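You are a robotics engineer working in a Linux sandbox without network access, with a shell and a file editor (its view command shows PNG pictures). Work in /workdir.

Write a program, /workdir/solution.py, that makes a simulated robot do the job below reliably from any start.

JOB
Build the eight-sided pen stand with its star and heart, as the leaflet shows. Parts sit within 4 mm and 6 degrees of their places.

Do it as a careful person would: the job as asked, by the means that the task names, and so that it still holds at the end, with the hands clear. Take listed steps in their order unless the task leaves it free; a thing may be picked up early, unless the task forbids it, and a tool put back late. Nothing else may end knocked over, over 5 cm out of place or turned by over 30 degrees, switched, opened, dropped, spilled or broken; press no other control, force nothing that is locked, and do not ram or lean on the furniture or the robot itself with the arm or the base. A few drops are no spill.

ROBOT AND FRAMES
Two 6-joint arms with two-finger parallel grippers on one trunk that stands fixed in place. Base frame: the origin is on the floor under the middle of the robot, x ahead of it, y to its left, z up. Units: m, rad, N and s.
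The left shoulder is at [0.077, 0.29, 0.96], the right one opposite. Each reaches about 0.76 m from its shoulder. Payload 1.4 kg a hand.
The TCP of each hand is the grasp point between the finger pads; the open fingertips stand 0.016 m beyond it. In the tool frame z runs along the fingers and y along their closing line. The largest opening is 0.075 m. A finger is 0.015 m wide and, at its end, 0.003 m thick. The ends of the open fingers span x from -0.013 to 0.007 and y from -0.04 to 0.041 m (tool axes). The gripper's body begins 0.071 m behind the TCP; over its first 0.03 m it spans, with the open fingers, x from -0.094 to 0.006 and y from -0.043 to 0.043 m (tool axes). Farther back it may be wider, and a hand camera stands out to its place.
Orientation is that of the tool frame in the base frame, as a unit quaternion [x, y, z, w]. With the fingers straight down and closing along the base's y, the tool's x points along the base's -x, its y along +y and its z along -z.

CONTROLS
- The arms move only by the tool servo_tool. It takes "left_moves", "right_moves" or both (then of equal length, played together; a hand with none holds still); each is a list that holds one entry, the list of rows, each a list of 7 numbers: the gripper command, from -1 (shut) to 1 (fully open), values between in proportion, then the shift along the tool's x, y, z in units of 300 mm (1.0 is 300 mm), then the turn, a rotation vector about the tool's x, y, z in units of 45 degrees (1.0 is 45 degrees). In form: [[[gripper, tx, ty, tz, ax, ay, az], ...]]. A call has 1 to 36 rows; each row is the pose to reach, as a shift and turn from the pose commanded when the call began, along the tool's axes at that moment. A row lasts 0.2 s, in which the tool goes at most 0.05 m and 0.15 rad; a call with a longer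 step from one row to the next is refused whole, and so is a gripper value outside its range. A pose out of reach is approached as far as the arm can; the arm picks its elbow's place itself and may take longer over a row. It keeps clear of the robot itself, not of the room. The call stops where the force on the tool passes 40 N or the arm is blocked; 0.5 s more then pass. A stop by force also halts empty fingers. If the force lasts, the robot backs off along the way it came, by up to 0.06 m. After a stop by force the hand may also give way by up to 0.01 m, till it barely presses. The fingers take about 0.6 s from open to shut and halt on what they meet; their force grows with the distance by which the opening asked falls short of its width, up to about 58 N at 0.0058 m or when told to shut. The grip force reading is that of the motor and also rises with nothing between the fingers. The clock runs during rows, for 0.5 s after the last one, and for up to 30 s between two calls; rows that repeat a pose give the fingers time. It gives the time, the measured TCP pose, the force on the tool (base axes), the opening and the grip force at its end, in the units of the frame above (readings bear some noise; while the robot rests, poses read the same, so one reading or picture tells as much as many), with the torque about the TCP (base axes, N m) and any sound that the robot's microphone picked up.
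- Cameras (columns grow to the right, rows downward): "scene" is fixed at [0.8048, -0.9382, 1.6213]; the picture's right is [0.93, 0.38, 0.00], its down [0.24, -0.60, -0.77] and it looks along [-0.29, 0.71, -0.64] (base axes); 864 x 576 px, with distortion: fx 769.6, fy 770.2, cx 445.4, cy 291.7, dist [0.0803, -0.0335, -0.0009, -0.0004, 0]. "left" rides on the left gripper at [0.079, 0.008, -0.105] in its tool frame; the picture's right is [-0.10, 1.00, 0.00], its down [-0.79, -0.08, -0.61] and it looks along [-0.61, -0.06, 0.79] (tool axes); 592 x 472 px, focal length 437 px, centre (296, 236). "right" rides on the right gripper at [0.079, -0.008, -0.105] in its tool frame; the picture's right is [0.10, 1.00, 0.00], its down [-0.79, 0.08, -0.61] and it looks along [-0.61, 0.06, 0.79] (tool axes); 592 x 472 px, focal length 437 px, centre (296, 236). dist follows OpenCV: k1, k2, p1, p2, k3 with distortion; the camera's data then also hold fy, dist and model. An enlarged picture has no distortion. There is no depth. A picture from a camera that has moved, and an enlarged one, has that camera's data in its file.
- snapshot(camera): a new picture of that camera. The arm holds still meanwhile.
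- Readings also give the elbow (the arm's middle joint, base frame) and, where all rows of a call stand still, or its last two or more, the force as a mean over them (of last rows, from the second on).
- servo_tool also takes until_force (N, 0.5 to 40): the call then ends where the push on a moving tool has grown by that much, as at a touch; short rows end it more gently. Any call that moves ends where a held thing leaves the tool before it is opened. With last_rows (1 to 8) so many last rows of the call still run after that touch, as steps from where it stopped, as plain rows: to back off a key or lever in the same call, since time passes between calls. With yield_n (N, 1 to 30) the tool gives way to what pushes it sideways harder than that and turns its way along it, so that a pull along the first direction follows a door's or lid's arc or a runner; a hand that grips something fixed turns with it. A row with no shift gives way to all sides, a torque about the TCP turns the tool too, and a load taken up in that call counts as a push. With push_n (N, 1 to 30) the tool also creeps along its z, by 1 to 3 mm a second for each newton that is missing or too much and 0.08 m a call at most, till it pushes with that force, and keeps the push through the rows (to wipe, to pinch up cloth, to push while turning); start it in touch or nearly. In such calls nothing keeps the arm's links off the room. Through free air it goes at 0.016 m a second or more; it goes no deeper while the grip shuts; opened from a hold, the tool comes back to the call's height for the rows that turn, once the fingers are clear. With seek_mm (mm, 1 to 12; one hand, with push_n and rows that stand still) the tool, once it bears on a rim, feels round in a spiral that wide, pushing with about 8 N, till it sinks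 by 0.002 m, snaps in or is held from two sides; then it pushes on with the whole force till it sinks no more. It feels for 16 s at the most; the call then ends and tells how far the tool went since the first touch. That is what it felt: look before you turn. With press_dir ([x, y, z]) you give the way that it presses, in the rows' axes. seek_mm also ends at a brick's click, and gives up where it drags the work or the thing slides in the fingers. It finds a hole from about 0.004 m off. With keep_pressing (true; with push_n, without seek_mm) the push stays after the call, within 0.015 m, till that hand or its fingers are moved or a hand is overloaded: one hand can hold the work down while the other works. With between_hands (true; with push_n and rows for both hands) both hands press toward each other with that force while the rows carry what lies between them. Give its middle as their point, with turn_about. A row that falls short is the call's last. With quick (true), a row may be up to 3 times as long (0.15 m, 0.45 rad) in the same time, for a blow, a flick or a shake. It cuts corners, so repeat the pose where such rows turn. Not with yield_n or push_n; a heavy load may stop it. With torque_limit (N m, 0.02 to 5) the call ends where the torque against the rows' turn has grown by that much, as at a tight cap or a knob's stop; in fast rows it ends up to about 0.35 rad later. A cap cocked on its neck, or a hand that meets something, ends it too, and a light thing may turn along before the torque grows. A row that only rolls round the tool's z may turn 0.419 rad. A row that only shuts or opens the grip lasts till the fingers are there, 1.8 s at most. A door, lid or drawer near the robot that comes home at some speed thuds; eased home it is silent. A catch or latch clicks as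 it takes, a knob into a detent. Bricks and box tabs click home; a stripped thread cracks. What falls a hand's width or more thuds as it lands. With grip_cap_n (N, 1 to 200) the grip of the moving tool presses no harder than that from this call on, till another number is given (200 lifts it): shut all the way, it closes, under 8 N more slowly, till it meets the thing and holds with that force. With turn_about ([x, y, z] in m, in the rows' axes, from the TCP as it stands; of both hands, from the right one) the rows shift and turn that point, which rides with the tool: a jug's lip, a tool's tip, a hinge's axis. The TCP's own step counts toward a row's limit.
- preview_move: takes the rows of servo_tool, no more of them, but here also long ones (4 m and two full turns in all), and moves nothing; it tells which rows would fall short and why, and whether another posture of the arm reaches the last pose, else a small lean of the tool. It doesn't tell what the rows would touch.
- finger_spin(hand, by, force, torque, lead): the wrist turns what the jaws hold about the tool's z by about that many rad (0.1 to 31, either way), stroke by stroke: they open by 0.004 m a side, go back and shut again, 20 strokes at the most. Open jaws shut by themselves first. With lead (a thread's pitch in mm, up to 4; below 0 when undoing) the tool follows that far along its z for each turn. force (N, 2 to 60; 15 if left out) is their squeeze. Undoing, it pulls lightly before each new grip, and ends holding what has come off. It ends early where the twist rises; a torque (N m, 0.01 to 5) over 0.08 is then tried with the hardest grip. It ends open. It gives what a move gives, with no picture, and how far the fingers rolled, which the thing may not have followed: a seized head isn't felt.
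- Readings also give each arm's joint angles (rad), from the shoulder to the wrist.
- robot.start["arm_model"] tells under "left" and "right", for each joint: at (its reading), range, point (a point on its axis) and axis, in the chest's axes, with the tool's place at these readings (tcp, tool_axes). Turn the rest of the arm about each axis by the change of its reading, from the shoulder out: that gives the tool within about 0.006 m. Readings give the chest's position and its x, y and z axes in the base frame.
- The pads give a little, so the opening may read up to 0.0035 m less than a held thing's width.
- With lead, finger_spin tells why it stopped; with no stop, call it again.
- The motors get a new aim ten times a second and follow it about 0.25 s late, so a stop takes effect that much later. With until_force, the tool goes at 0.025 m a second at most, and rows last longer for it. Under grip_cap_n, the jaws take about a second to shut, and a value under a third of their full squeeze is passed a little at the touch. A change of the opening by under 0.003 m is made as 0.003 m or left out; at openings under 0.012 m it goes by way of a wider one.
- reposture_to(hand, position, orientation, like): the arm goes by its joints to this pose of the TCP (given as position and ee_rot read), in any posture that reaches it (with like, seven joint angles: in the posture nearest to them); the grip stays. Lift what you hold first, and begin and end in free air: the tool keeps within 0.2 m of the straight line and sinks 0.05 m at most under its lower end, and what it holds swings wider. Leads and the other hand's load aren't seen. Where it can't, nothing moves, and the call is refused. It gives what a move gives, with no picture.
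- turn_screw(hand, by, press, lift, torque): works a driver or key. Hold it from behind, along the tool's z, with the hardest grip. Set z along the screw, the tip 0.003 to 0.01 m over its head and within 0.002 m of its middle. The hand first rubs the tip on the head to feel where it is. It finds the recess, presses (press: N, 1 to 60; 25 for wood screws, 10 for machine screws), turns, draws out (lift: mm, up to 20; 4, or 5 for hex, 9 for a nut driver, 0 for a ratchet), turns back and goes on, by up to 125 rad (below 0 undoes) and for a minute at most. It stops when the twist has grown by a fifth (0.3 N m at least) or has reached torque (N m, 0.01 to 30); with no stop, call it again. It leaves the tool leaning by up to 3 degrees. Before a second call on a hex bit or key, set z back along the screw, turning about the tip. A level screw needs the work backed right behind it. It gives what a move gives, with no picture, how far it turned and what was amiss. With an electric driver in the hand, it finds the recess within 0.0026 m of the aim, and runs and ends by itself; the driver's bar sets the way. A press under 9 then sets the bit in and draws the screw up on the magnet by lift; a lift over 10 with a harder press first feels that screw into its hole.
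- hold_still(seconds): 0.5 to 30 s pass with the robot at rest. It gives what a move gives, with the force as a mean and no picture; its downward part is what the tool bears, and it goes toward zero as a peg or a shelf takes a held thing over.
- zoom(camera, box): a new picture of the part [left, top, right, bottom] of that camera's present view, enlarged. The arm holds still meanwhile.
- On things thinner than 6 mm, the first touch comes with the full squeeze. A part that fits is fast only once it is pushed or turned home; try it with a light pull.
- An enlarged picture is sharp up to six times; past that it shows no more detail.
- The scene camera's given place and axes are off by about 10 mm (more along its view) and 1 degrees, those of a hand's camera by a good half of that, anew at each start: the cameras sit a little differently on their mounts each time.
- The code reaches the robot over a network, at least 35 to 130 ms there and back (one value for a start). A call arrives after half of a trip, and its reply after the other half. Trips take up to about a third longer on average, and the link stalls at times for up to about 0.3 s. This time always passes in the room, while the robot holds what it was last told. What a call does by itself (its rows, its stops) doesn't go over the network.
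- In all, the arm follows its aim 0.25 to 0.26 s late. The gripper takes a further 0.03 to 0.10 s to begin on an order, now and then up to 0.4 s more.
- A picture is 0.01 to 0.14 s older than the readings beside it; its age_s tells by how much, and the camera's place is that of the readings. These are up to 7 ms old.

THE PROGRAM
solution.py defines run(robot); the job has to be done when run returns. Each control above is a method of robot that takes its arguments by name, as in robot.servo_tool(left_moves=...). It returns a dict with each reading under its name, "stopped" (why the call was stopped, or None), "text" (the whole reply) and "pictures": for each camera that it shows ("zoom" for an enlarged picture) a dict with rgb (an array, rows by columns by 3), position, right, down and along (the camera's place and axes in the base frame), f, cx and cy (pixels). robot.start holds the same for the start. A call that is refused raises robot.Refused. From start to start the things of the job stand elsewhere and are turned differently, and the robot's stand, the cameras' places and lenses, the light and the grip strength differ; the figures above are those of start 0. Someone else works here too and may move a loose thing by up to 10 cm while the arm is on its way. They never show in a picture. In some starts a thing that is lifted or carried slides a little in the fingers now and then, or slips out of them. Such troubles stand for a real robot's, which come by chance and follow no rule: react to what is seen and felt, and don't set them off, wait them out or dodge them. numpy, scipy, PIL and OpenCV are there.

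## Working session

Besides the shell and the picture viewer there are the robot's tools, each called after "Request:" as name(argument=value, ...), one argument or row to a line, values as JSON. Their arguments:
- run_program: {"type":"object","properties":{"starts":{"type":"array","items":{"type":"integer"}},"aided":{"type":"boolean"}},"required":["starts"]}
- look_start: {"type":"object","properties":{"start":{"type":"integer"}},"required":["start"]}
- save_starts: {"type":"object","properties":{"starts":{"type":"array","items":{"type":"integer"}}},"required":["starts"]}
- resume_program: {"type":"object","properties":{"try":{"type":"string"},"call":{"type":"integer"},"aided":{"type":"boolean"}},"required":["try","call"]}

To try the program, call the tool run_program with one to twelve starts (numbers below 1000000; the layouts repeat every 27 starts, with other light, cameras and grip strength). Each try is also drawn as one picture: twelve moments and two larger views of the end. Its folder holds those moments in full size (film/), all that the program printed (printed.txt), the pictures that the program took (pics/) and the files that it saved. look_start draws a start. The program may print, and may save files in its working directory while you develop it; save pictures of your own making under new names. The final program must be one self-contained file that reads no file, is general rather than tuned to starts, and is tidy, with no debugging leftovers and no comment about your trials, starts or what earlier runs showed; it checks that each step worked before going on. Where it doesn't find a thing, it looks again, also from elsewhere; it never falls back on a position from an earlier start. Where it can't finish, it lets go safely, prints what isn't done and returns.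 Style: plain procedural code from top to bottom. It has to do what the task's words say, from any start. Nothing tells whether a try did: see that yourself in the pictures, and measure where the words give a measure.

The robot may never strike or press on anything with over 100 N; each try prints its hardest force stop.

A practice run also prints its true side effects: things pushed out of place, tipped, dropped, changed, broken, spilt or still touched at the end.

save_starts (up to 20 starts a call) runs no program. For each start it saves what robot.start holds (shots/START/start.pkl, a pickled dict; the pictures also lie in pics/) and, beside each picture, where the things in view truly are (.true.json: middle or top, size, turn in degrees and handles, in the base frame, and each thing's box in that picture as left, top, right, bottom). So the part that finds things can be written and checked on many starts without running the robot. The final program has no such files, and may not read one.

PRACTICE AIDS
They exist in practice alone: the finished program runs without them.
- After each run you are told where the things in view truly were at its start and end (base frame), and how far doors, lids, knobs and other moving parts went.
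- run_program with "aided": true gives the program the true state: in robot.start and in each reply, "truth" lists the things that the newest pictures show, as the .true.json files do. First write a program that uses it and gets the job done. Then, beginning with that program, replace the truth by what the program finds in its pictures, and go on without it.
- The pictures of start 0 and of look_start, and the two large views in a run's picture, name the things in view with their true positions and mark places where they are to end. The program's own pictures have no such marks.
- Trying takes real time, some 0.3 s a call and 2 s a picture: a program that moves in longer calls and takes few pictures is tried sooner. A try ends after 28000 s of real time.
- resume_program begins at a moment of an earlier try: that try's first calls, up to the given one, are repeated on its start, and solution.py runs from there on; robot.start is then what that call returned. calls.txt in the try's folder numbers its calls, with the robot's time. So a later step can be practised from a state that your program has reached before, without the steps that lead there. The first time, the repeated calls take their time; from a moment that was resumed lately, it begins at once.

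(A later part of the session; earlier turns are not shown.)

```bash
cd /workdir && cat src/d_arm.py src/e_robot.py src/f_space.py
```

```text
# ---------------------------------------------------------------- the arms' geometry and its errors

SIDE = dict(right=1, left=-1)
JOINT_LOW = np.array([-2.583, -1.536, 0.035, -1.536, 0.035, -2.059])
JOINT_HIGH = np.array([3.019, 2.059, 3.054, 1.536, 3.107, 2.059])
UPPER_ARM, FOREARM, FOREARM_SET, WRIST_LINK = 0.264, 0.245, 0.06, 0.074
TCP_FROM_WRIST = np.array([0.044, 0, 0.1663])
# An arm's errors: six joint offsets, the shift and turn of its camera, the shift and turn of its foot.
ERROR_SPREAD = np.r_[[0.04] * 6, [0.006] * 3, [0.01] * 3, [0.015] * 3, [0.004] * 3]


def shoulder(hand):
    return np.array([0.06, -0.3 * SIDE[hand], 0.96])


def about(axis, angle, position=(0, 0, 0)):
    result = np.eye(4)
    i, j = (axis + 1) % 3, (axis + 2) % 3
    result[i, i] = result[j, j] = np.cos(angle)
    result[j, i], result[i, j] = np.sin(angle), -np.sin(angle)
    result[:3, 3] = position
    return result


def forward(hand, q):
    side = SIDE[hand]
    return (about(2, side * q[0], shoulder(hand)) @ about(1, q[1], (0.02, 0, 0)) @ about(1, q[2], (0, 0, UPPER_ARM))
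            @ about(1, q[3], (-FOREARM_SET, 0, FOREARM)) @ about(0, side * (q[4] - np.pi / 2), (0, 0, WRIST_LINK))
            @ about(2, side * q[5]) @ pose(TCP_FROM_WRIST))


def backward(hand, frame):
    """The joint angles for a tool pose, and how much farther the elbow could stretch."""
    side = SIDE[hand]
    wrist = frame[:3, 3] - frame[:3, :3] @ TCP_FROM_WRIST - shoulder(hand)
    bearing = np.arctan2(wrist[1], wrist[0])
    axes = (about(2, -bearing) @ frame)[:3, :3]
    pitch = np.arctan2(axes[0, 2], axes[2, 2]) % (2 * np.pi)
    out = np.hypot(*wrist[:2]) - 0.02 - WRIST_LINK * np.sin(pitch)
    high = wrist[2] - WRIST_LINK * np.cos(pitch)
    lower, kink = np.hypot(FOREARM, FOREARM_SET), np.arctan2(FOREARM_SET, FOREARM)
    bend = np.arccos(np.clip((out ** 2 + high ** 2 - UPPER_ARM ** 2 - lower ** 2) / (2 * UPPER_ARM * lower), -1, 1))
    lift = np.arctan2(out, high) - np.arctan2(lower * np.sin(bend), UPPER_ARM + lower * np.cos(bend))
    q = [side * bearing, lift, bend + kink, pitch - lift - bend - kink,
         np.pi / 2 + side * np.arcsin(np.clip(-axes[1, 2], -1, 1)), side * np.arctan2(axes[1, 0], axes[1, 1])]
    return np.array(q), UPPER_ARM + lower - np.hypot(out, high)


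def foot_of(errors):
    return pose(errors[12:15], rot(errors[15:18]))


def true_tool(hand, q, errors):
    return foot_of(errors) @ forward(hand, q + errors[:6])


def true_mount(mount, errors):
    return mount @ pose(errors[6:9], rot(errors[9:12]))


# ---------------------------------------------------------------- moving the arms

job = SimpleNamespace()
SHAKE = np.array([0.012, 0.03, -0.03, 0.025, 0.012, 0.012])
LAG = np.array([0.0045, 0.019, 0.014, 0.017, 0.0075, 0.005])
FULL_OPENING = 0.075


class Stuck(Exception):
    """A step cannot be finished."""


def call(control, **arguments):
    reply = getattr(job.robot, control)(**arguments)
    if "left_position" in reply:
        job.reading = reply
    return reply


def read_tool(hand):
    return pose(job.reading[hand + "_position"], Rotation.from_quat(job.reading[hand + "_ee_rot"]).as_matrix())


def joints(hand):
    return backward(hand, read_tool(hand))[0]


def tool_at(hand, q):
    return true_tool(hand, q, job.arms[hand].errors)


def tool(hand):
    return tool_at(hand, joints(hand))


def opening(hand):
    return job.reading[hand + "_width"]


def joints_for(hand, frame):
    """The joint readings at which the tool truly has this pose, and the margin (m) by which it is in reach."""
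    errors = job.arms[hand].errors
    q, slack = backward(hand, inv(foot_of(errors)) @ frame)
    q = q - errors[:6]
    wrist = np.hypot(*(carry(frame, -TCP_FROM_WRIST) - shoulder(hand))[:2])
    stretch = backward(hand, forward(hand, q))[1] if q[2] > 0.3 else -0.01
    return q, min(slack, stretch, 0.1 * np.minimum(q - JOINT_LOW, JOINT_HIGH - q).min(), wrist - 0.17)


def in_reach(hand, frames):
    return all(joints_for(hand, frame)[1] > 6 * MM for frame in frames)


def hand_pose(point, heading, tilt):
    """The TCP at a point; the fingers, leaning by tilt from straight down, point along the heading and close across it."""
    return pose(point) @ turn(z=heading) @ turn(y=-tilt) @ np.diag([-1.0, 1, -1, 1])


def bearing(hand, point):
    return np.arctan2(*(point - shoulder(hand))[1::-1])


def send(hand, commands, **options):
    """Sends joint angles as rows."""
    arm = job.arms[hand]
    while len(commands):
        steps = [inv(forward(hand, arm.sent)) @ forward(hand, q) for q in commands[:36]]
        count = next((k for k, step in enumerate(steps) if np.linalg.norm(rotvec(step)) > 2.6), len(steps))
        rows = [[float(x) for x in (arm.grip, *step[:3, 3] / 0.3, *rotvec(step) / (45 * DEG))] for step in steps[:count]]
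        reply = call("servo_tool", **{hand + "_moves": [rows]}, **options)
        arm.sent, commands = commands[count - 1], commands[count:]
        if reply["stopped"] or "out of reach" in reply["text"]:
            arm.aim = arm.sent = joints(hand)
            raise Stuck(f"the {hand} arm was stopped: {reply['stopped'] or 'out of reach'}")


def play(hand, path):
    """Moves along joint angles, each joint led by what its friction holds back."""
    arm = job.arms[hand]
    lead, commands = arm.sent - arm.sag - arm.aim, []
    for q in path:
        lead = np.clip(lead + np.clip(4 * (q - arm.aim), -0.6 * LAG, 0.6 * LAG), -LAG, LAG)
        commands.append(q + lead + arm.sag)
        arm.aim = q
    send(hand, commands)


def eased(count):
    return (1 - np.cos(np.pi * np.arange(1, count + 1) / count)) / 2


def gap_between(first, second):
    return np.linalg.norm((second - first)[:3, 3]), np.linalg.norm(rotvec(inv(first) @ second))


def between(first, second, part):
    return pose(first[:3, 3] + part * (second - first)[:3, 3], first[:3, :3] @ rot(part * rotvec(inv(first) @ second)))


def paced(hand, curve, pace):
    """Joint angles along a curve (from 0 to 1), eased, with at most pace (m) or 3 * pace (rad) a row."""
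    frames = [forward(hand, curve(part)) for part in np.linspace(0, 1, 21)]
    fastest = max(max(far, turned / 3) for far, turned in map(gap_between, frames, frames[1:])) * 20
    return [curve(part) for part in eased(max(2, int(np.ceil(fastest * np.pi / 2 / pace))))]


def straight(hand, start, goal, pace):
    first = tool_at(hand, start)
    return paced(hand, lambda part: joints_for(hand, between(first, goal, part))[0], pace)


def glide(hand, goal, pace=0.015):
    play(hand, straight(hand, job.arms[hand].aim, goal, pace))


def step_through(hand, *goals, pace=0.003):
    """Moves through these poses in short, even steps."""
    start, path = tool_at(hand, job.arms[hand].aim), []
    for goal in goals:
        far, turned = gap_between(start, goal)
        count = max(3, int(np.ceil(max(far, turned / 3) / pace)))
        path += [joints_for(hand, between(start, goal, (k + 1) / count))[0] for k in range(count)]
        start = goal
    play(hand, path)


def shaken(q, strength=1.0, count=18):
    """Commands that wiggle ever less about a posture, so that the joints' friction doesn't hold them off it."""
    return [q + SHAKE * strength * (-1) ** k * (1 - k / count) for k in range(count + 1)]


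def settle(hand, goal, within_mm=1.5, tries=2):
    """Brings the tool to a nearby pose in spite of the friction."""
    arm = job.arms[hand]
    wanted = joints_for(hand, goal)[0]
    for _ in range(tries):
        send(hand, [q + arm.sag for q in straight(hand, arm.aim, goal, 0.012) + shaken(wanted)])
        arm.aim = joints(hand)
        far, turned = gap_between(tool(hand), goal)
        arm.sag = np.clip(arm.sag + 0.4 * (wanted - arm.aim), -0.04, 0.04)
        if max(far, 0.1 * turned) < within_mm * MM:
            return


def grip(hand, width, force=200, rows=4):
    """Sets the fingers' opening and the most that they squeeze. Gives the opening that they reach."""
    arm = job.arms[hand]
    arm.grip = float(np.clip(2 * width / FULL_OPENING - 1, -1, 1))
    send(hand, [arm.sent] * rows, grip_cap_n=force)
    return opening(hand)


# ---------------------------------------------------------------- keeping clear of things

HULLS = dict(
    base=[prism(box(-104, 52, -52, 52), 0, 13, 0), prism(box(-94, -62, -42, 42), 0, 29, 0),
          prism(circle(45.5, 8), 0, 29, 0), prism(circle(26, 8), 0, 41, 0)],
    holder=SHAPES["holder"], liner=[prism(circle(29, 12), 0, 72, 0)], rim=[prism(circle(43.3, 8), 0, 18, 0)],
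    star=[prism(box(-5, 5, -2, 2), 0, 90, 0), prism(box(-26, 26, -2.5, 2.5), 88, 137, 0)],
    heart=[prism(box(-5, 5, -2, 2), 0, 45, 0), prism(box(-20, 20, -2.5, 2.5), 42, 77, 0)],
    **{kind: [prism(box(-10, 10, -2, 2), 0, 114, 0)] for kind in ("plain", "green", "stave")})
BLADE = [(15.5, -6), (8, -13), (0, -21), (-10, -31), (-20, -42), (-33, -60), (-44, -97)]


def hand_points(width):
    """Points on the fingers, the gripper's body, the wrist and the camera, in the tool's axes."""
    points = [(x, side * (width / MM / 2 + thick), z) for z, edge in BLADE for side in (-1, 1)
              for x in np.linspace(edge, 5.5, int(2 - edge / 16)) for thick in (0, 3 + 0.33 * (15.5 - z))]
    points += [(x, y, z) for x in np.linspace(-97, 7, 6) for y in np.linspace(-43, 43, 5) for z in (-56, -85)]
    points += [(x, y, z) for x, y in circle(29, 8, (-44, 0)) for z in (-110, -135, -160, -190)]
    points += [(x, 0, -124) for x in (0, 20, 40, 60)]
    points += [(81 + x, y, -123 + z) for x, z in ((15, 0), (0, 15), (-15, 0), (0, -15)) for y in (-18, 0, 18)]
    return np.array(points) * MM


def hull_points(things):
    return np.vstack([carry(frame, hull["points"][::4]) for kind, frame in things for hull in HULLS[kind]])


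def gaps_to(points, things):
    """How far each point is at least from the things."""
    gaps = np.full(len(points), 0.2)
    for kind, frame in things:
        for hull in HULLS[kind]:
            near = np.flatnonzero(np.linalg.norm(points - carry(frame, hull["middle"]), axis=1) < hull["radius"] + 0.05)
            planes = hull["planes"] @ inv(frame)
            gaps[near] = np.minimum(gaps[near], (points[near] @ planes[:, :3].T + planes[:, 3]).max(1))
    return gaps


def other_hand(hand):
    return "left" if hand == "right" else "right"


def things_of(names):
    return [(job.kinds[name], job.poses[name]) for name in names]


def standing(*but):
    """The names of the things whose place is known, apart from those in a hand."""
    return [name for name in job.poses if name not in but and all(name != arm.load for arm in job.arms.values())]


def group_of(name):
    """A thing and what stands in it."""
    return [name] + [other for other in standing() if job.stands_in.get(other) == name]


def loaded_points(hand, width):
    arm = job.arms[hand]
    load = [hull_points([(job.kinds[arm.load], arm.hold)])] if arm.load else []
    return np.vstack([hand_points(width)] + load)


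def clearances(hand, frames, width, but=()):
    """For each tool pose, the least gap from the hand and its load to the things, the table and the other hand."""
    own = loaded_points(hand, width)
    points = np.vstack([carry(frame, own) for frame in frames])
    other = other_hand(hand)
    neighbour = cKDTree(carry(tool(other), loaded_points(other, opening(other))))
    gaps = np.minimum(gaps_to(points, things_of(standing(*but))), points[:, 2] - TABLE)
    gaps = np.minimum(gaps, neighbour.query(points, distance_upper_bound=0.08)[0] - 0.025)
    return gaps.reshape(len(frames), -1).min(1)


def raised(hand, frame, height, back):
    """The pose lifted, and drawn toward the shoulder by back or by as much more as its reach asks."""
    inward = -turn(z=bearing(hand, frame[:3, 3]))[:3, 0]
    choices = [pose(height * UP + inward * (back + more)) @ frame for more in np.arange(0, 0.2, 0.01)]
    return next((choice for choice in choices if joints_for(hand, choice)[1] > 0.003), frame)


def travel(hand, goal, pace=0.04):
    """Goes to a pose in free air, over or round what is in the way."""
    arm = job.arms[hand]
    start, width = tool_at(hand, arm.aim), opening(hand)
    if joints_for(hand, goal)[1] < 0:
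        raise Stuck(f"the {hand} hand cannot reach a pose that it needs")
    needed = min(0.02, clearances(hand, [start, goal], width).min() - 2 * MM)
    routes = []
    for level, back in [(0, 0)] + [(level, back) for back in (0, 0.06, 0.14) for level in (0.86, 0.9, 0.94, 0.98, 1.02)]:
        ends = [raised(hand, end, max(level - end[2, 3], 0), back) for end in (start, goal)]
        first, last = (joints_for(hand, end)[0] for end in ends)
        route = paced(hand, lambda part: first + part * (last - first), pace)
        if level:
            route = straight(hand, arm.aim, ends[0], 0.6 * pace) + route + straight(hand, last, goal, 0.6 * pace)
        else:
            route = paced(hand, lambda part: arm.aim + part * (joints_for(hand, goal)[0] - arm.aim), pace)
        fine = [a + part * (b - a) for a, b in zip([arm.aim] + route, route) for part in (1 / 3, 2 / 3, 1)]
        routes.append((clearances(hand, [tool_at(hand, q) for q in fine], width).min(), route))
        if routes[-1][0] >= needed:
            break
    gap, route = max(routes, key=lambda entry: entry[0])
    if gap < min(needed, 4 * MM):
        raise Stuck(f"the {hand} hand finds no free way")
    play(hand, route)
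```

```bash
cd /workdir && cat src/g_look.py src/g_room.py src/h_start.py
```

```text
# ---------------------------------------------------------------- looking, and learning the arms' errors

FINGERTIPS = np.array([(4.5, -39.5, 16), (4.5, 40.5, 16)]) * MM
CLEAR_RAY = np.array([-np.sin(21 * DEG), 0, np.cos(21 * DEG)])
LEVEL = [0.02, 0.02, 1e-6, 1e-5, 1e-5, 10 * DEG]
KEY_COLOUR = dict(holder=WOOD, base=MAGENTA, rim=MAGENTA, liner=PINK)
PERIOD = dict(holder=2 * np.pi, base=2 * np.pi, rim=45 * DEG, liner=1 * DEG, plain=np.pi, green=np.pi, star=np.pi, heart=np.pi)


def camera_pose(camera):
    if camera == "scene":
        return job.scene_camera
    arm = job.arms[camera]
    return tool(camera) @ true_mount(arm.mount, arm.errors)


def look(camera, points=None, margin=0.0):
    """A view of these points with a margin (m) round them, or of all that the camera sees."""
    whole = dict(job.lenses[camera], camera=camera_pose(camera))
    low, high = np.zeros(2), whole["size"].astype(float)
    if points is not None:
        pixels = np.clip(project(whole, points), low, high)
        pad = 6 + margin * whole["f"] / np.linalg.norm(np.mean(points, 0) - whole["camera"][:3, 3])
        half = high * np.clip(((np.ptp(pixels, axis=0) + 2 * pad) / high).max(), 1 / 6, 1) / 2
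        middle = np.clip((pixels.min(0) + pixels.max(0)) / 2, half, high - half)
        low, high = middle - half, middle + half
    reply = call("zoom", camera=camera, box=[int(round(x)) for x in (*low, *high)])
    return dict(make_view(reply["pictures"]["zoom"], whole["white"]), camera=camera_pose(camera))


def view_pose(hand, target, heading, tilt, distance):
    """A tool pose from which the hand's camera sees the target clear of the fingers."""
    frame = hand_pose(target, heading, tilt)
    return frame @ pose(-job.arms[hand].mount[:3, 3] - distance * CLEAR_RAY)


def calibrate(hand):
    """Fits the arm's errors to where its camera was seen to be, and to where it sees its own fingertips."""
    arm = job.arms[hand]

    def misfits(errors):
        mount = true_mount(arm.mount, errors)
        found = [errors / ERROR_SPREAD]
        for q, camera, point in arm.sightings:
            slip = true_tool(hand, q, errors) @ mount @ inv(camera)
            found += [(carry(slip, point) - point) / MM, rotvec(slip) / (0.4 * DEG)]
        if arm.tips is not None:
            seen = carry(inv(mount), FINGERTIPS)
            found.append((seen[:, :2] / seen[:, 2:] - arm.tips).ravel() / 0.002)
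        return np.concatenate(found)

    arm.errors = least_squares(misfits, arm.errors, x_scale=ERROR_SPREAD, loss="soft_l1", f_scale=2.0, max_nfev=8).x


def find_fingertips(hand, view):
    """Where the open fingers end in the hand's own picture, as directions; None if they don't stand out."""
    own = dict(view, camera=true_mount(job.arms[hand].mount, job.arms[hand].errors))
    _, patches = cv2.connectedComponents((view["classes"] == DARK).astype(np.uint8))
    tips = []
    for tip in FINGERTIPS:
        column, row = project(own, tip + (-10 * MM, 0.2 * tip[1], -40 * MM)).astype(int)
        rows, columns = np.nonzero((patches == patches[row, column]) & (patches > 0))
        near = np.abs(columns - project(own, tip)[0]) < 50
        if not near.any():
            return None
        top = near & (rows <= rows[near].min() + 1)
        tips.append((columns[top].mean(), rows[near].min()))
        if np.ptp(columns[top]) > 12 or np.linalg.norm(tips[-1] - project(own, tip)) > 60:
            return None
    return (np.array(tips) - view["centre"]) / view["f"]


def sight(hand, view, names, doubt):
    """Learns from a hand's view of things whose places are known. Gives whether they matched."""
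    things = things_of(names)
    if aim_camera(view, things, things_of(standing(*names)), doubt) < 0.4:
        return False
    points = points_of(things)
    point = points[within(view, project(view, points))].mean(0)
    arm = job.arms[hand]
    arm.sightings = arm.sightings[:6] + arm.sightings[6:][-12:] + [(joints(hand), view["camera"], point)]
    calibrate(hand)
    return True


def learn_arm(hand, names):
    """Views the things from several sides to learn the arm's errors."""
    arm = job.arms[hand]
    target = np.mean([job.poses[name][:3, 3] for name in names[:2]], 0) + 0.04 * UP
    tips = []
    for swing, tilt, distance in ((0, 10, 0.33), (50, 15, 0.33), (25, 30, 0.36), (-25, 25, 0.36), (-55, 5, 0.33), (0, 25, 0.31)):
        goals = [view_pose(hand, target, bearing(hand, target) + swing * DEG, (tilt + more) * DEG, distance) for more in (0, 10, -10, 20, -20)]
        goals = [goal for goal in goals if joints_for(hand, goal)[1] > 0.01 and clearances(hand, [goal], FULL_OPENING)[0] > 0.045]
        if not goals:
            continue
        travel(hand, goals[0])
        view = look(hand)
        tips += [found for found in [find_fingertips(hand, view)] if found is not None]
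        arm.tips = np.median(tips, 0) if tips else None
        sight(hand, view, names, 0.03 if arm.sightings else 0.06)
    if len(arm.sightings) < 3 or arm.tips is None:
        raise Stuck(f"the {hand} camera does not make out the parts")


def displace(names, motion):
    for name in names:
        job.poses[name] = motion @ job.poses[name]


def refit(camera, name, doubt, spread=LEVEL):
    """Measures a thing on the table, and what stands in it, near its last known place. Gives whether it is there."""
    names = group_of(name)
    things, others = things_of(names), things_of(standing(*names))
    view = look(camera, points_of(things), doubt + 0.01)
    step = slide_level(view, things, others, doubt)[0] if doubt > 4 * MM else np.eye(4)
    things = moved(step, things)
    if name == "base":
        things, others = things[:1], others + things[1:]
    motion, share = fit([view], things, others, reaches_for(min(doubt, 0.015)), spread)
    if share > 0.5:
        displace(names, motion @ step)
    return share > 0.5


def find(name, spread=LEVEL):
    """Finds a thing, and what stands in it, anywhere in the scene camera's picture. Gives whether it is there."""
    names = group_of(name)
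    before = {member: job.poses[member] for member in names}
    for guess in search(look("scene"), things_of(names), things_of(standing(*names)), KEY_COLOUR[name], PERIOD[name])[:3]:
        displace(names, guess)
        if refit("scene", name, 0.015, spread):
            return True
        job.poses.update(before)
    return False


def locate(name):
    """Makes sure of where a thing on the table is."""
    if not refit("scene", name, 0.02) and not find(name):
        raise Stuck(f"the {name} is not to be seen")


# ---------------------------------------------------------------- the free part of the table

CELL = 4 * MM
MAP_CORNER, MAP_SIZE = np.array([0.0, -0.7]), (275, 300)


def map_table(view, things):
    """For each cell of the table's level, how far it lies from all that is neither bare table nor one of the things."""
    cells = MAP_CORNER + CELL * np.moveaxis(np.indices(MAP_SIZE), 0, -1)
    pixels = project(view, np.dstack([cells, np.full(MAP_SIZE, TABLE)])).astype(np.float32)
    shade = cv2.GaussianBlur(np.log(view["rgb"] + 0.05), (0, 0), 1.0)
    change = np.sqrt(sum(cv2.Sobel(shade, -1, *way, scale=1 / 8) ** 2 for way in ((1, 0), (0, 1)))).max(2)
    border = cv2.dilate(((change > 0.02) | (view["classes"] != OTHER)).astype(np.uint8), np.ones((3, 3)))
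    plain = (cv2.remap(border, pixels[..., 0], pixels[..., 1], cv2.INTER_NEAREST) == 0) & within(view, pixels)
    _, patches = cv2.connectedComponents(cv2.morphologyEx(plain.astype(np.uint8), cv2.MORPH_OPEN, np.ones((3, 3))), connectivity=4)
    covered = (trace(view, pixels.reshape(-1, 2), things)[2] >= 0).reshape(MAP_SIZE).astype(np.uint8)
    spanned = np.zeros(MAP_SIZE, np.uint8)
    cv2.fillConvexPoly(spanned, cv2.convexHull(((hull_points(things)[:, :2] - MAP_CORNER) / CELL).astype(np.int32)[:, ::-1].copy()), 1)
    bare = np.isin(patches, patches[(spanned > 0) & (patches > 0)])
    free = cv2.morphologyEx((bare | (covered > 0) | (spanned > 0)).astype(np.uint8), cv2.MORPH_CLOSE, np.ones((7, 7)))
    return cv2.distanceTransform(free, cv2.DIST_L2, 5) * CELL


def room_at(points):
    cells = np.clip(np.rint((np.asarray(points)[..., :2] - MAP_CORNER) / CELL).astype(int), 0, np.array(MAP_SIZE) - 1)
    return job.room[cells[..., 0], cells[..., 1]]


# ---------------------------------------------------------------- getting ready

STAVES = [f"stave {k}" for k in range(8)]


def begin(robot):
    job.robot, job.reading = robot, robot.start
    job.arms, job.lenses, job.poses, job.kinds, job.stands_in = {}, {}, {}, {}, {}
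    job.focus = np.array([0.55, -0.1, TABLE])
    for camera, picture in robot.start["pictures"].items():
        white = white_of(picture["rgb"])
        view = make_view(picture, white)
        job.lenses[camera] = dict(white=white, f=view["f"], centre=view["centre"], size=view["size"])
        if camera == "scene":
            job.scene_camera = view["camera"]
        else:
            job.arms[camera] = SimpleNamespace(
                aim=joints(camera), sent=joints(camera), grip=1.0, sag=np.zeros(6), errors=np.zeros(len(ERROR_SPREAD)),
                load=None, hold=None, mount=inv(read_tool(camera)) @ view["camera"], sightings=[], tips=None)


def park(hand):
    """Draws a hand back, out of the other's way, with its camera on the place of the work."""
    arm = job.arms[hand]
    spot = shoulder(hand) + 0.26 * turn(z=-18 * DEG)[:3, 0] + 0.04 * UP
    goal = hand_pose(spot, np.arctan2(*(job.focus - spot)[1::-1]), 15 * DEG)
    if gap_between(tool_at(hand, arm.aim), goal)[0] > 0.02:
        travel(hand, goal)
    if not arm.load and opening(hand) < 0.07:
        grip(hand, FULL_OPENING)


def find_holder():
    """Finds the holder, and by it corrects the scene camera and tells the plain staves from the green ones."""
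    names = ["holder", "star", "heart"] + STAVES
    for name, (kind, frame) in zip(names, full_holder(shift(z=TABLE))):
        job.kinds[name], job.poses[name] = kind, frame
    job.stands_in = {name: "holder" for name in names[1:]}
    if not find("holder", [0.02, 0.02, 0.01, 1 * DEG, 1 * DEG, 10 * DEG]):
        raise Stuck("the holder is not to be seen")
    seen = job.poses["holder"]
    levelling = about(2, yaw_of(seen), (*seen[:2, 3], TABLE)) @ inv(seen)
    job.scene_camera = levelling @ job.scene_camera
    displace(names, levelling)
    view = look("scene", points_of(things_of(names)), 0.01)
    aim_camera(view, things_of(names), [], 0.015)
    job.scene_camera = view["camera"]
    upper_half = np.outer(np.arange(70, 110, 4) * MM, UP)
    greenness = [np.mean(classes_at(view, project(view, carry(job.poses[name], upper_half))) == GREEN) for name in STAVES]
    for rank, k in enumerate(np.argsort(greenness)):
        job.kinds[STAVES[k]] = "plain" if rank < 4 else "green"


def survey():
    job.poses.clear()
    park("right")
    park("left")
    find_holder()
    for name in ("liner", "base", "rim"):
        job.kinds[name], job.poses[name] = name, shift(z=TABLE)
        if not find(name):
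            raise Stuck(f"the {name} is not to be seen")
    job.room = map_table(look("scene"), things_of(standing()))
    choose_work_place()
    for hand in ("left", "right"):
        learn_arm(hand, ["holder", "base", "liner"] + group_of("holder")[1:])
        park(hand)
```

```bash
cd /workdir && cat src/i_handle.py src/j_base.py
```

```text
# ---------------------------------------------------------------- taking hold, measuring what is held, letting go

PAD = np.array([-4.5, 0, 5.5]) * MM
# For each kind of thing: the opening to come down with, its width between the fingers (mm), and the squeeze (N).
GRIPS = dict(liner=(75, 56, 8), rim=(30, 13.5, 30), plain=(26, 3, 200), green=(26, 3, 200), star=(26, 4, 200), heart=(26, 4, 200))
# For each part that goes into a hole: how high it is gripped, half its foot's width (mm), and its lean on entering (degrees).
STICKS = dict(plain=(107, 9.75, 5), green=(107, 9.75, 5), star=(112, 4.75, 10), heart=(66, 4.75, 10))


def pad_pose(point, heading, tilt):
    """As hand_pose, with the middle of the finger pads at the point."""
    return hand_pose(point, heading, tilt) @ pose(-PAD)


def load_pose(hand):
    return tool(hand) @ job.arms[hand].hold


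def tool_for(hand, frame):
    """The tool pose that gives the load this pose."""
    return frame @ inv(job.arms[hand].hold)


def facing(hand, name, hold, spot):
    """The spot, turned as far as the thing's symmetry allows so that the hand points away from its shoulder."""
    period = PERIOD[job.kinds[name]]
    return spot @ turn(z=period * round(wrap(bearing(hand, spot[:3, 3]) - heading_of(spot @ inv(hold))) / period))


def upright(name):
    """The pose that a thing takes when the fingers close on it."""
    return about(2, yaw_of(job.poses[name]), job.poses[name][:3, 3])


def grasps_on(hand, name):
    """Tool poses in which to take a part, the best first."""
    kind, frame = job.kinds[name], upright(name)
    way = bearing(hand, frame[:3, 3])
    if kind == "liner":
        return [pad_pose(carry(frame, (0, 0, 0.056 + 0.0003 * (tilt - 45))), way + swing * DEG, tilt * DEG)
                for tilt in range(45, 71, 5) for swing in (0, 20, -20, 40, -40)]
    if kind == "rim":
        frame = frame @ turn(z=45 * DEG * round(wrap(way - yaw_of(frame)) / (45 * DEG)))
        flats = [frame @ turn(z=swing * DEG) for swing in (0, 45, -45)]
        return [pad_pose(carry(flat, np.array([2.3, side * 33.3, 20]) * MM), yaw_of(flat), tilt * DEG)
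                for flat in flats for tilt in (45, 50, 55) for side in (1, -1)]
    return [pad_pose(carry(frame, np.array([3, 0, STICKS[kind][0]]) * MM), yaw_of(frame), tilt * DEG) for tilt in range(35, 71, 5)]


def choose_grasp(hand, name, spot):
    """A grasp that is clear and in reach both where the part is and where it is to go; None if there is none."""
    kind = job.kinds[name]
    width, lean = GRIPS[kind][0] * MM, STICKS[kind][2] * DEG if kind in STICKS else 0
    for grasp in grasps_on(hand, name):
        hold = inv(grasp) @ upright(name)
        place = facing(hand, name, hold, spot)
        there = place @ inv(hold)
        poses = [grasp, lifted(grasp, 0.03), there, lifted(place, 0.035) @ turn(y=lean) @ inv(hold)]
        if (in_reach(hand, poses) and clearances(hand, poses[:2], width, [name]).min() > 3 * MM
                and clearances(hand, [there], width, [name] + group_of("base"))[0] > 3 * MM):
            return grasp
    return None


def pinch(hand, name, grasp, width, force):
    """Comes down on a grasp and shuts the fingers, which have to stop at about this width."""
    settle(hand, lifted(grasp, 0.024))
    step_through(hand, grasp, pace=0.004)
    if abs(grip(hand, 0, force, 4 if force > 10 else 8) - width) > max(2 * MM, 0.2 * width):
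        raise Stuck(f"the {hand} hand missed the {job.kinds[name]}")


def pick(hand, names, spot):
    """Lifts one of these parts, held so that it can be put at the spot."""
    arm = job.arms[hand]
    if arm.load:
        return
    support = job.stands_in.get(names[0], names[0])
    locate(support)
    name, grasp = next(((name, grasp) for name in names for grasp in [choose_grasp(hand, name, spot)] if grasp is not None), (None, None))
    if name is None:
        raise Stuck(f"the {hand} hand cannot reach the {job.kinds[names[0]]} part")
    wide, width, force = GRIPS[job.kinds[name]]
    relative = inv(upright(name)) @ grasp
    grip(hand, wide * MM)
    travel(hand, raised(hand, grasp, 0.045, 0.03 if name == "liner" else 0.0))
    before = job.poses[support]
    if not refit("scene" if support == "holder" else hand, support, 0.02) or gap_between(before, job.poses[support])[0] > 0.015:
        raise Stuck(f"the {support} is not where it was")
    grasp = upright(name) @ relative
    pinch(hand, name, grasp, width * MM, force)
    off_centre = (inv(grasp) @ tool(hand))[1, 3]
    arm.load, arm.hold = name, shift(y=off_centre) @ inv(tool(hand)) @ upright(name)
    job.stands_in.pop(name, None)
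    step_through(hand, lifted(grasp, 0.02), raised(hand, grasp, 0.04, 0), pace=0.006)


def stand_views(cameras, points, doubt, others):
    """Views of the base and these points, each matched to the base. The scene camera tells if the base has moved."""
    views = []
    for camera in cameras:
        base = things_of(["base"])
        ring = carry(job.poses["base"], np.c_[circle(0.055, 8), np.full(8, 0.02)])
        view = look(camera, np.vstack([ring, points]), doubt + 6 * MM)
        if camera == "scene":
            motion, share = fit([view], base, others, reaches_for(2.5 * doubt), LEVEL)
            if share < 0.4:
                raise Stuck("the base is not where it was")
            displace(group_of("base"), motion)
        else:
            share = aim_camera(view, base, others, 8 * MM)
        if share >= 0.4:
            views.append(view)
    return views


def measure_load(hand, doubt):
    """Measures where the load is beside the base, through the scene camera and that of the other hand."""
    arm = job.arms[hand]
    load = [(job.kinds[arm.load], load_pose(hand))]
    views = stand_views(["scene", other_hand(hand)], points_of(load), doubt, things_of(standing("base")) + load)
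    spread = [doubt] * 3 + [doubt / 0.5, doubt / 0.06, doubt / 0.5]
    motion, share = fit(views, load, things_of(standing()), reaches_for(2.5 * doubt), spread, tool(hand) @ pose(PAD))
    if share < 0.3:
        raise Stuck(f"the {job.kinds[arm.load]} part is not where the {hand} hand should hold it")
    arm.hold = inv(tool(hand)) @ motion @ load[0][1]


def let_go(hand, width, place):
    """Opens the fingers, rises, and notes the load's place."""
    arm = job.arms[hand]
    here = tool(hand)
    job.poses[arm.load], arm.load = place, None
    grip(hand, width)
    step_through(hand, lifted(here, 0.02), raised(hand, here, 0.05, 0), pace=0.006)


# ---------------------------------------------------------------- sliding and turning the base
# The left hand sets staves whose faces lie along its arm, so the base is turned for each pair of pockets.
# A turn of the base is told by the direction of its block, counted from the left arm's direction.

PLATE = prism(box(-104, 52, -52, 52), 6, 6.1, 0)["points"][:-4:12]
RADIUS = dict(liner=28 * MM, rim=43 * MM)
BLOCK_TURNS = (0, -90, -45, -135)


def plate_points(frames):
    return np.vstack([carry(frame, PLATE) for frame in frames])


def work_pose(block, across=None):
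    """The base's pose beside the holder for a turn of it."""
    for along in np.arange(0.135, 0.2, 0.005):
        ring = carry(job.poses["holder"], (along, job.across if across is None else across, 0))
        frame = about(2, bearing("left", ring) + (block + 180) * DEG, ring)
        if gaps_to(plate_points([frame]), things_of(["holder"])).min() > 0.01:
            break
    return frame


def work_sweep(across=None):
    return [work_pose(block, across) for block in range(0, -136, -15)]


def choose_work_place():
    """Picks the place along the holder at which the base has most room to turn."""
    job.across = max(np.arange(-0.08, 0.05, 0.01), key=lambda across: min(
        room_at(plate_points(work_sweep(across))).min(), 0.035) - 0.1 * abs(across + 0.03))
    job.focus = work_pose(-90)[:3, 3]


def loose_parts():
    return [name for name in standing() if name in RADIUS and name not in job.stands_in]


def in_the_way(name, path):
    centre = job.poses[name][None, :3, 3] + 6 * MM * UP
    gaps = np.linalg.norm(plate_points(path) - centre, axis=1).reshape(len(path), -1).min(1) - RADIUS[name]
    return gaps.min() < min(0.012, gaps[0] - 2 * MM)


def base_routes(goal):
    """Ways for the base to slide to a goal, turning either way round about some place."""
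    start = job.poses["base"]
    swing = wrap(yaw_of(goal) - yaw_of(start))
    first, last = start[:3, 3], goal[:3, 3]
    grid = [carry(job.poses["holder"], (x, y, 0)) for x in np.arange(0.14, 0.33, 0.03) for y in np.arange(-0.11, 0.08, 0.03)]
    for via in [(first + last) / 2, first, last] + grid:
        for angle in (swing, swing - np.copysign(2 * np.pi, swing)):
            for share in (0.5, 0):
                stops = np.array([(*first, 0), (*via, share * angle), (*via, (1 - share) * angle), (*last, angle)])
                lengths = np.r_[0, np.cumsum(np.linalg.norm(np.diff(stops, axis=0) * (1, 1, 1, 0.1), axis=1) + 1e-6)]
                marks = np.linspace(0, lengths[-1], int(lengths[-1] / 0.008) + 3)
                rows = np.array([np.interp(marks, lengths, column) for column in stops.T]).T
                yield lengths[-1], [about(2, yaw_of(start) + row[3], row[:3]) for row in rows]


def plan_slide(goal):
    """The base's poses on the shortest way that is clear of the holder and the table's limits, and of loose parts if it can."""
    def cost(route):
        length, path = route
        points = plate_points(path)
        gaps = np.minimum(room_at(points) - 5 * MM, gaps_to(points, things_of(["holder"]))).reshape(len(path), -1).min(1)
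        farthest = max(np.hypot(*(frame[:3, 3] - shoulder("right"))[:2]) for frame in path[1:])
        return (length + 60 * max(min(0.008, gaps[0]) - gaps.min(), 0) + 20 * max(farthest - 0.69, 0)
                + 0.3 * sum(in_the_way(name, path) for name in loose_parts()))
    return min(base_routes(goal), key=cost)[1]


def set_aside(name, path):
    """Puts a loose part on a free spot, away from these poses of the base and from the hand that slides it."""
    spots = np.array([(x, y, TABLE) for x in np.arange(0.2, 0.8, 0.015) for y in np.arange(-0.55, 0.3, 0.015)])
    obstacles = [("base", frame) for frame in path[::2]] + things_of(standing(name))
    distance = np.linalg.norm((spots - shoulder("right"))[:, :2], axis=1)
    margins = [room_at(spots) - RADIUS[name], gaps_to(spots + 6 * MM * UP, obstacles) - RADIUS[name] - 0.01, 0.69 - distance, distance - 0.42]
    if name == "liner":
        wrists = [frame[:3, 3] - 0.11 * turn(z=bearing("right", frame[:3, 3]))[:3, 0] for frame in path]
        margins.append(cKDTree(wrists).query(spots)[0] - 0.07)
    merit = np.minimum(np.min(margins, 0), 0.025) - 0.04 * np.linalg.norm(spots - job.poses[name][:3, 3], axis=1)
    if np.min(margins, 0)[merit.argmax()] < 0:
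        raise Stuck(f"there is no free place for the {name}")
    spot = pose(spots[merit.argmax()])
    pick("right", [name], spot)
    spot = facing("right", name, job.arms["right"].hold, spot)
    travel("right", raised("right", tool_for("right", spot), 0.04, 0))
    step_through("right", tool_for("right", lifted(spot, 0.02)), tool_for("right", lifted(spot, -1.5 * MM)))
    let_go("right", GRIPS[name][0] * MM, spot)
    park("right")
    locate(name)


def base_grasps():
    """Ways to hold the base: by a stave that stands in it, else by its boss. Each as (thing, tool pose, width, opening, force)."""
    staves = [name for name in group_of("base") if name in STAVES]
    for name in staves:
        frame = job.poses[name]
        for quarter in range(4):
            heading, width = yaw_of(frame) + quarter * 90 * DEG, (0.003, 0.019)[quarter % 2]
            if abs(wrap(heading - bearing("right", frame[:3, 3]))) < 80 * DEG:
                for tilt in (35, 45, 55):
                    yield name, pad_pose(carry(frame, (0, 0, 0.107)), heading, tilt * DEG), width, width + 0.02, 200
    if group_of("base") == ["base"]:
        boss = carry(job.poses["base"], (0, 0, 0.043))
        for tilt in range(35, 61, 5):
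            for swing in sorted(range(-60, 61, 15), key=abs):
                yield "base", pad_pose(boss, bearing("right", boss) + swing * DEG, tilt * DEG), 0.047, FULL_OPENING, 200


def plan_stroke(path):
    """The grasp with which the right hand gets the base farthest along the path, and how many poses that is."""
    best, best_merit = (None, 0), 0
    for choice in base_grasps():
        name, grasp, _, wide, _ = choice
        tools = [frame @ inv(path[0]) @ grasp for frame in path]
        count = next((k for k, frame in enumerate(tools) if not in_reach("right", [frame, lifted(frame, 0.03)])), len(path))
        gap = clearances("right", [grasp], wide, [name])[0]
        if count + 1 <= best_merit or count < 2 or gap < 1 * MM:
            continue
        count = int(np.cumprod(clearances("right", tools[:count], wide, group_of("base")) > 8 * MM).sum())
        merit = count + min(gap, 0.006) / 0.01
        if count > 1 and merit > best_merit:
            best, best_merit = (choice, count), merit
    return best


def slide_base(choice, path):
    """Takes hold of the base, slides it along these poses and lets go where it has got to."""
    name, grasp, width, wide, force = choice
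    relative = inv(job.poses["base"]) @ grasp
    grip("right", wide)
    travel("right", raised("right", grasp, 0.045, 0))
    if not refit("scene", "base", 0.02) or gap_between(path[0], job.poses["base"])[0] > 0.012:
        raise Stuck("the base is not where it was")
    pinch("right", name, job.poses["base"] @ relative, width, force)
    relative = inv(job.poses["base"]) @ tool("right")
    job.arms["right"].aim = joints("right")
    play("right", [joints_for("right", lifted(frame @ relative, 1.5 * MM))[0] for frame in path + path[-1:]])
    displace(group_of("base"), path[-1] @ inv(job.poses["base"]))
    if name != "base" and refit("scene", "base", 0.02):
        step_through("right", job.poses["base"] @ relative)
    here = tool("right")
    grip("right", min(wide, width + 0.014) if name != "base" else wide)
    step_through("right", lifted(here, 0.02), raised("right", here, 0.05, 0), pace=0.006)


def bring_base(block):
    """Gets the base to its place beside the holder, turned as asked, with no loose part where it has to turn."""
    for _ in range(7):
        locate("base")
        goal = work_pose(block)
        far, turned = gap_between(job.poses["base"], goal)
        if far < 0.015 and turned < 7 * DEG:
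            return
        park("left")
        for name in loose_parts():
            locate(name)
        path = plan_slide(goal)
        choice, count = plan_stroke(path)
        blocking = [name for name in loose_parts() if in_the_way(name, path) or (name == "liner" and count < min(len(path), 5))]
        if blocking:
            set_aside(blocking[0], path + work_sweep())
        elif choice is None:
            raise Stuck("the right hand gets no hold on the base")
        else:
            slide_base(choice, path[:count])
            park("right")
    raise Stuck("the base does not get to its place")
```

```bash
cd /workdir && cat src/k_build.py src/y_run.py; cat dev/build.py; ls dev; cat dev/ed.py
```

```text
# ---------------------------------------------------------------- the leaflet's steps

MOUTH, SEAT_DEPTH, RIM_SEAT = 29.6 * MM, 16 * MM, 117 * MM
SLOTS = dict(star=shift(-78 * MM, 24 * MM, MOUTH), heart=shift(-78 * MM, -24 * MM, MOUTH))
SIDE_STEPS = (0, -1, 1, 0, -2, 2, -1, 1, -3, 3)


def pocket(angle):
    """The mouth of the pocket that lies in this direction (degrees) from the ring's middle, in the base's axes."""
    return turn(z=angle * DEG) @ shift(32.05 * MM, 0, MOUTH) @ turn(z=90 * DEG)


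def target(hand, seat):
    """A place on the base, turned to suit the way that the hand holds its load."""
    arm = job.arms[hand]
    return facing(hand, arm.load, arm.hold, job.poses["base"] @ seat)


def offset_from(hand, seat):
    """Where the load is from a place on the base, in mm."""
    return (inv(target(hand, seat)) @ load_pose(hand))[:3, 3] / MM


def seat_load(hand, seat, width):
    job.stands_in[job.arms[hand].load] = "base"
    let_go(hand, width, target(hand, seat))


def lower_onto(seat, free):
    """Lowers the right hand's load onto a seat, from the height (m) at which it is free of it."""
    def at(height):
        return tool_for("right", lifted(target("right", seat), height))

    park("left")
    travel("right", raised("right", at(free), 0.03, 0))
    measure_load("right", 8 * MM)
    for _ in range(4):
        settle("right", at(free + 9 * MM))
        measure_load("right", 3 * MM)
        if np.hypot(*offset_from("right", seat)[:2]) > 2.5:
            continue
        step_through("right", at(-2 * MM), pace=0.002)
        measure_load("right", 3 * MM)
        if offset_from("right", seat)[2] < 3 and lean_of(load_pose("right")) < 4 * DEG:
            return seat_load("right", seat, GRIPS[job.arms["right"].load][0] * MM)
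        step_through("right", lifted(tool("right"), free + 5 * MM))
    raise Stuck(f"the {job.arms['right'].load} does not go down on its seat")


def insert(mouth, outward):
    """Puts the foot of the left hand's load into a narrow hole: far corner first, with light taps till it finds the way in."""
    _, half_width, lean = STICKS[job.kinds[job.arms["left"].load]]

    def at(x, y, z, leaning):
        low_corner = half_width * np.sin(leaning * lean * DEG)
        return tool_for("left", target("left", mouth) @ pose(np.array([x, y, z + low_corner]) * MM)
                        @ turn(-outward * leaning * 2 * DEG, leaning * lean * DEG, 0))

    way = outward or -1
    park("right")
    travel("left", raised("left", at(-3, 22 * outward + 10 * way, 0, 0), 0.026, 0))
    step_through("left", at(-3, 22 * outward, 20, 0))
    measure_load("left", 8 * MM)
    for side in SIDE_STEPS:
        step_through("left", at(-4, side + 8 * way, 12, 1), pace=0.005)
        for _ in range(3):
            step_through("left", at(-4, side + 0.6 * way, 6, 1), pace=0.002)
            measure_load("left", 2 * MM)
            x, y, _ = offset_from("left", mouth)
            if abs(x + 4) < 2.5 and abs(y - side - 0.4 * way) < 0.8:
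                break
        step_through("left", at(-4, side, -2, 1), at(-1.5, side, -8, 0.8), pace=0.002)
        if offset_from("left", mouth)[2] < -2:
            step_through("left", at(0, 0, -10, 0.2), at(0, 0, -14, 0))
            if offset_from("left", mouth)[2] < -8:
                return seat_load("left", lifted(mouth, -SEAT_DEPTH), 0.014)
        step_through("left", at(-3, side, 10, 1), pace=0.004)
    raise Stuck(f"the {job.kinds[job.arms['left'].load]} part does not go into its hole")


def place_base():
    """Brings the base beside the holder, at the nearer of the two turns for the plain staves."""
    locate("base")
    job.turns = sorted(BLOCK_TURNS[:2], key=lambda block: gap_between(job.poses["base"], work_pose(block))[1]) + list(BLOCK_TURNS[2:])
    bring_base(job.turns[0])


def fit_liner():
    pick("right", ["liner"], job.poses["base"] @ shift(z=MOUTH))
    lower_onto(shift(z=MOUTH), 12 * MM)
    park("right")


def fit_stave(number):
    block, outward = job.turns[number // 2], (1, -1)[number % 2]
    kind = "plain" if block % 90 == 0 else "green"
    mouth = pocket(90 * outward - block - 180)
    bring_base(block)
    pick("left", [name for name in group_of("holder") if job.kinds[name] == kind], job.poses["base"] @ lifted(mouth, -SEAT_DEPTH))
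    insert(mouth, outward)


def fit_rim():
    park("left")
    locate("base")
    pick("right", ["rim"], job.poses["base"] @ shift(z=RIM_SEAT))
    lower_onto(shift(z=RIM_SEAT), 11 * MM)
    park("right")


def fit_ornament(name):
    locate("base")
    pick("left", [name], job.poses["base"] @ lifted(SLOTS[name], -SEAT_DEPTH))
    insert(SLOTS[name], 0)


STEPS = ([("the parts are found", survey, ()), ("the base is in reach", place_base, ()), ("the liner is on", fit_liner, ())]
         + [(f"stave {number + 1} is in", fit_stave, (number,)) for number in range(8)]
         + [("the rim is on", fit_rim, ()), ("the star is in", fit_ornament, ("star",)), ("the heart is in", fit_ornament, ("heart",))])


def regroup():
    """After a mishap: frees the hands and draws them back."""
    for hand, arm in job.arms.items():
        if arm.load and opening(hand) < 0.4 * GRIPS[job.kinds[arm.load]][1] * MM:
            arm.load = None
        if not arm.load and arm.grip == -1:
            grip(hand, opening(hand) + 0.02)
        if tool(hand)[2, 3] < 0.95:
            here = tool(hand)
            step_through(hand, raised(hand, here, 0.025, 0), raised(hand, here, 0.05, 0), pace=0.006)
        send(hand, shaken(arm.sent))
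        arm.aim = joints(hand)
        arm.sent = arm.aim + arm.sag
        park(hand)


def attempt(step, arguments):
    """Does a step, and again after a mishap. Gives whether it is done."""
    for number in range(4):
        try:
            if number:
                regroup()
            step(*arguments)
            return True
        except (Stuck, job.robot.Refused) as trouble:
            print("Trouble:", trouble)
    return False


def run(robot):
    begin(robot)
    for number, (_, step, arguments) in enumerate(STEPS):
        if not attempt(step, arguments):
            print("Not so:", "; ".join(aim for aim, _, _ in STEPS[number:]))
            break
    attempt(regroup, ())
# build.py [dev [FROM_CHECKPOINT|-] [UPTO] [extra files]]
import sys,glob
parts=[open(f).read() for f in sorted(glob.glob('/workdir/src/[a-y]_*.py'))]
a=sys.argv[1:]
if a:
    src=None
    if len(a)>1 and a[1]!='-':
        run,step=a[1].split(':'); src=glob.glob('/workdir/runs/%s_*/ck_*_s%s.pkl'%(run,step))[0]; print(src)
    parts+=['\nFROM=%r\nUPTO=%s\n'%(src,a[2] if len(a)>2 else 99),open('/workdir/dev/harness.py').read()]+[open(f).read() for f in a[3:]]
open('/workdir/solution.py','w').write(''.join(parts))
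compile(''.join(parts),'solution.py','exec')
base0.py
build.py
dry.py
ed.py
geo1.py
geo2.py
geo3.py
harness.py
kin.py
kp.py
lib.py
mont.py
t1.py
z1.py
zc.py
def sub(f,a,b,n=1):
    f='/workdir/'+f if '/' in f else __import__('glob').glob('/workdir/src/%s*.py'%f)[0]
    s=open(f).read(); assert a in s,(f,a); open(f,'w').write(s.replace(a,b) if n==0 else s.replace(a,b,n))
def cut(f,a,b,new):
    f='/workdir/'+f if '/' in f else __import__('glob').glob('/workdir/src/%s*.py'%f)[0]
    s=open(f).read(); i=s.index(a); j=s.index(b,i+1) if b else len(s); open(f,'w').write(s[:i]+new+s[j:])
```

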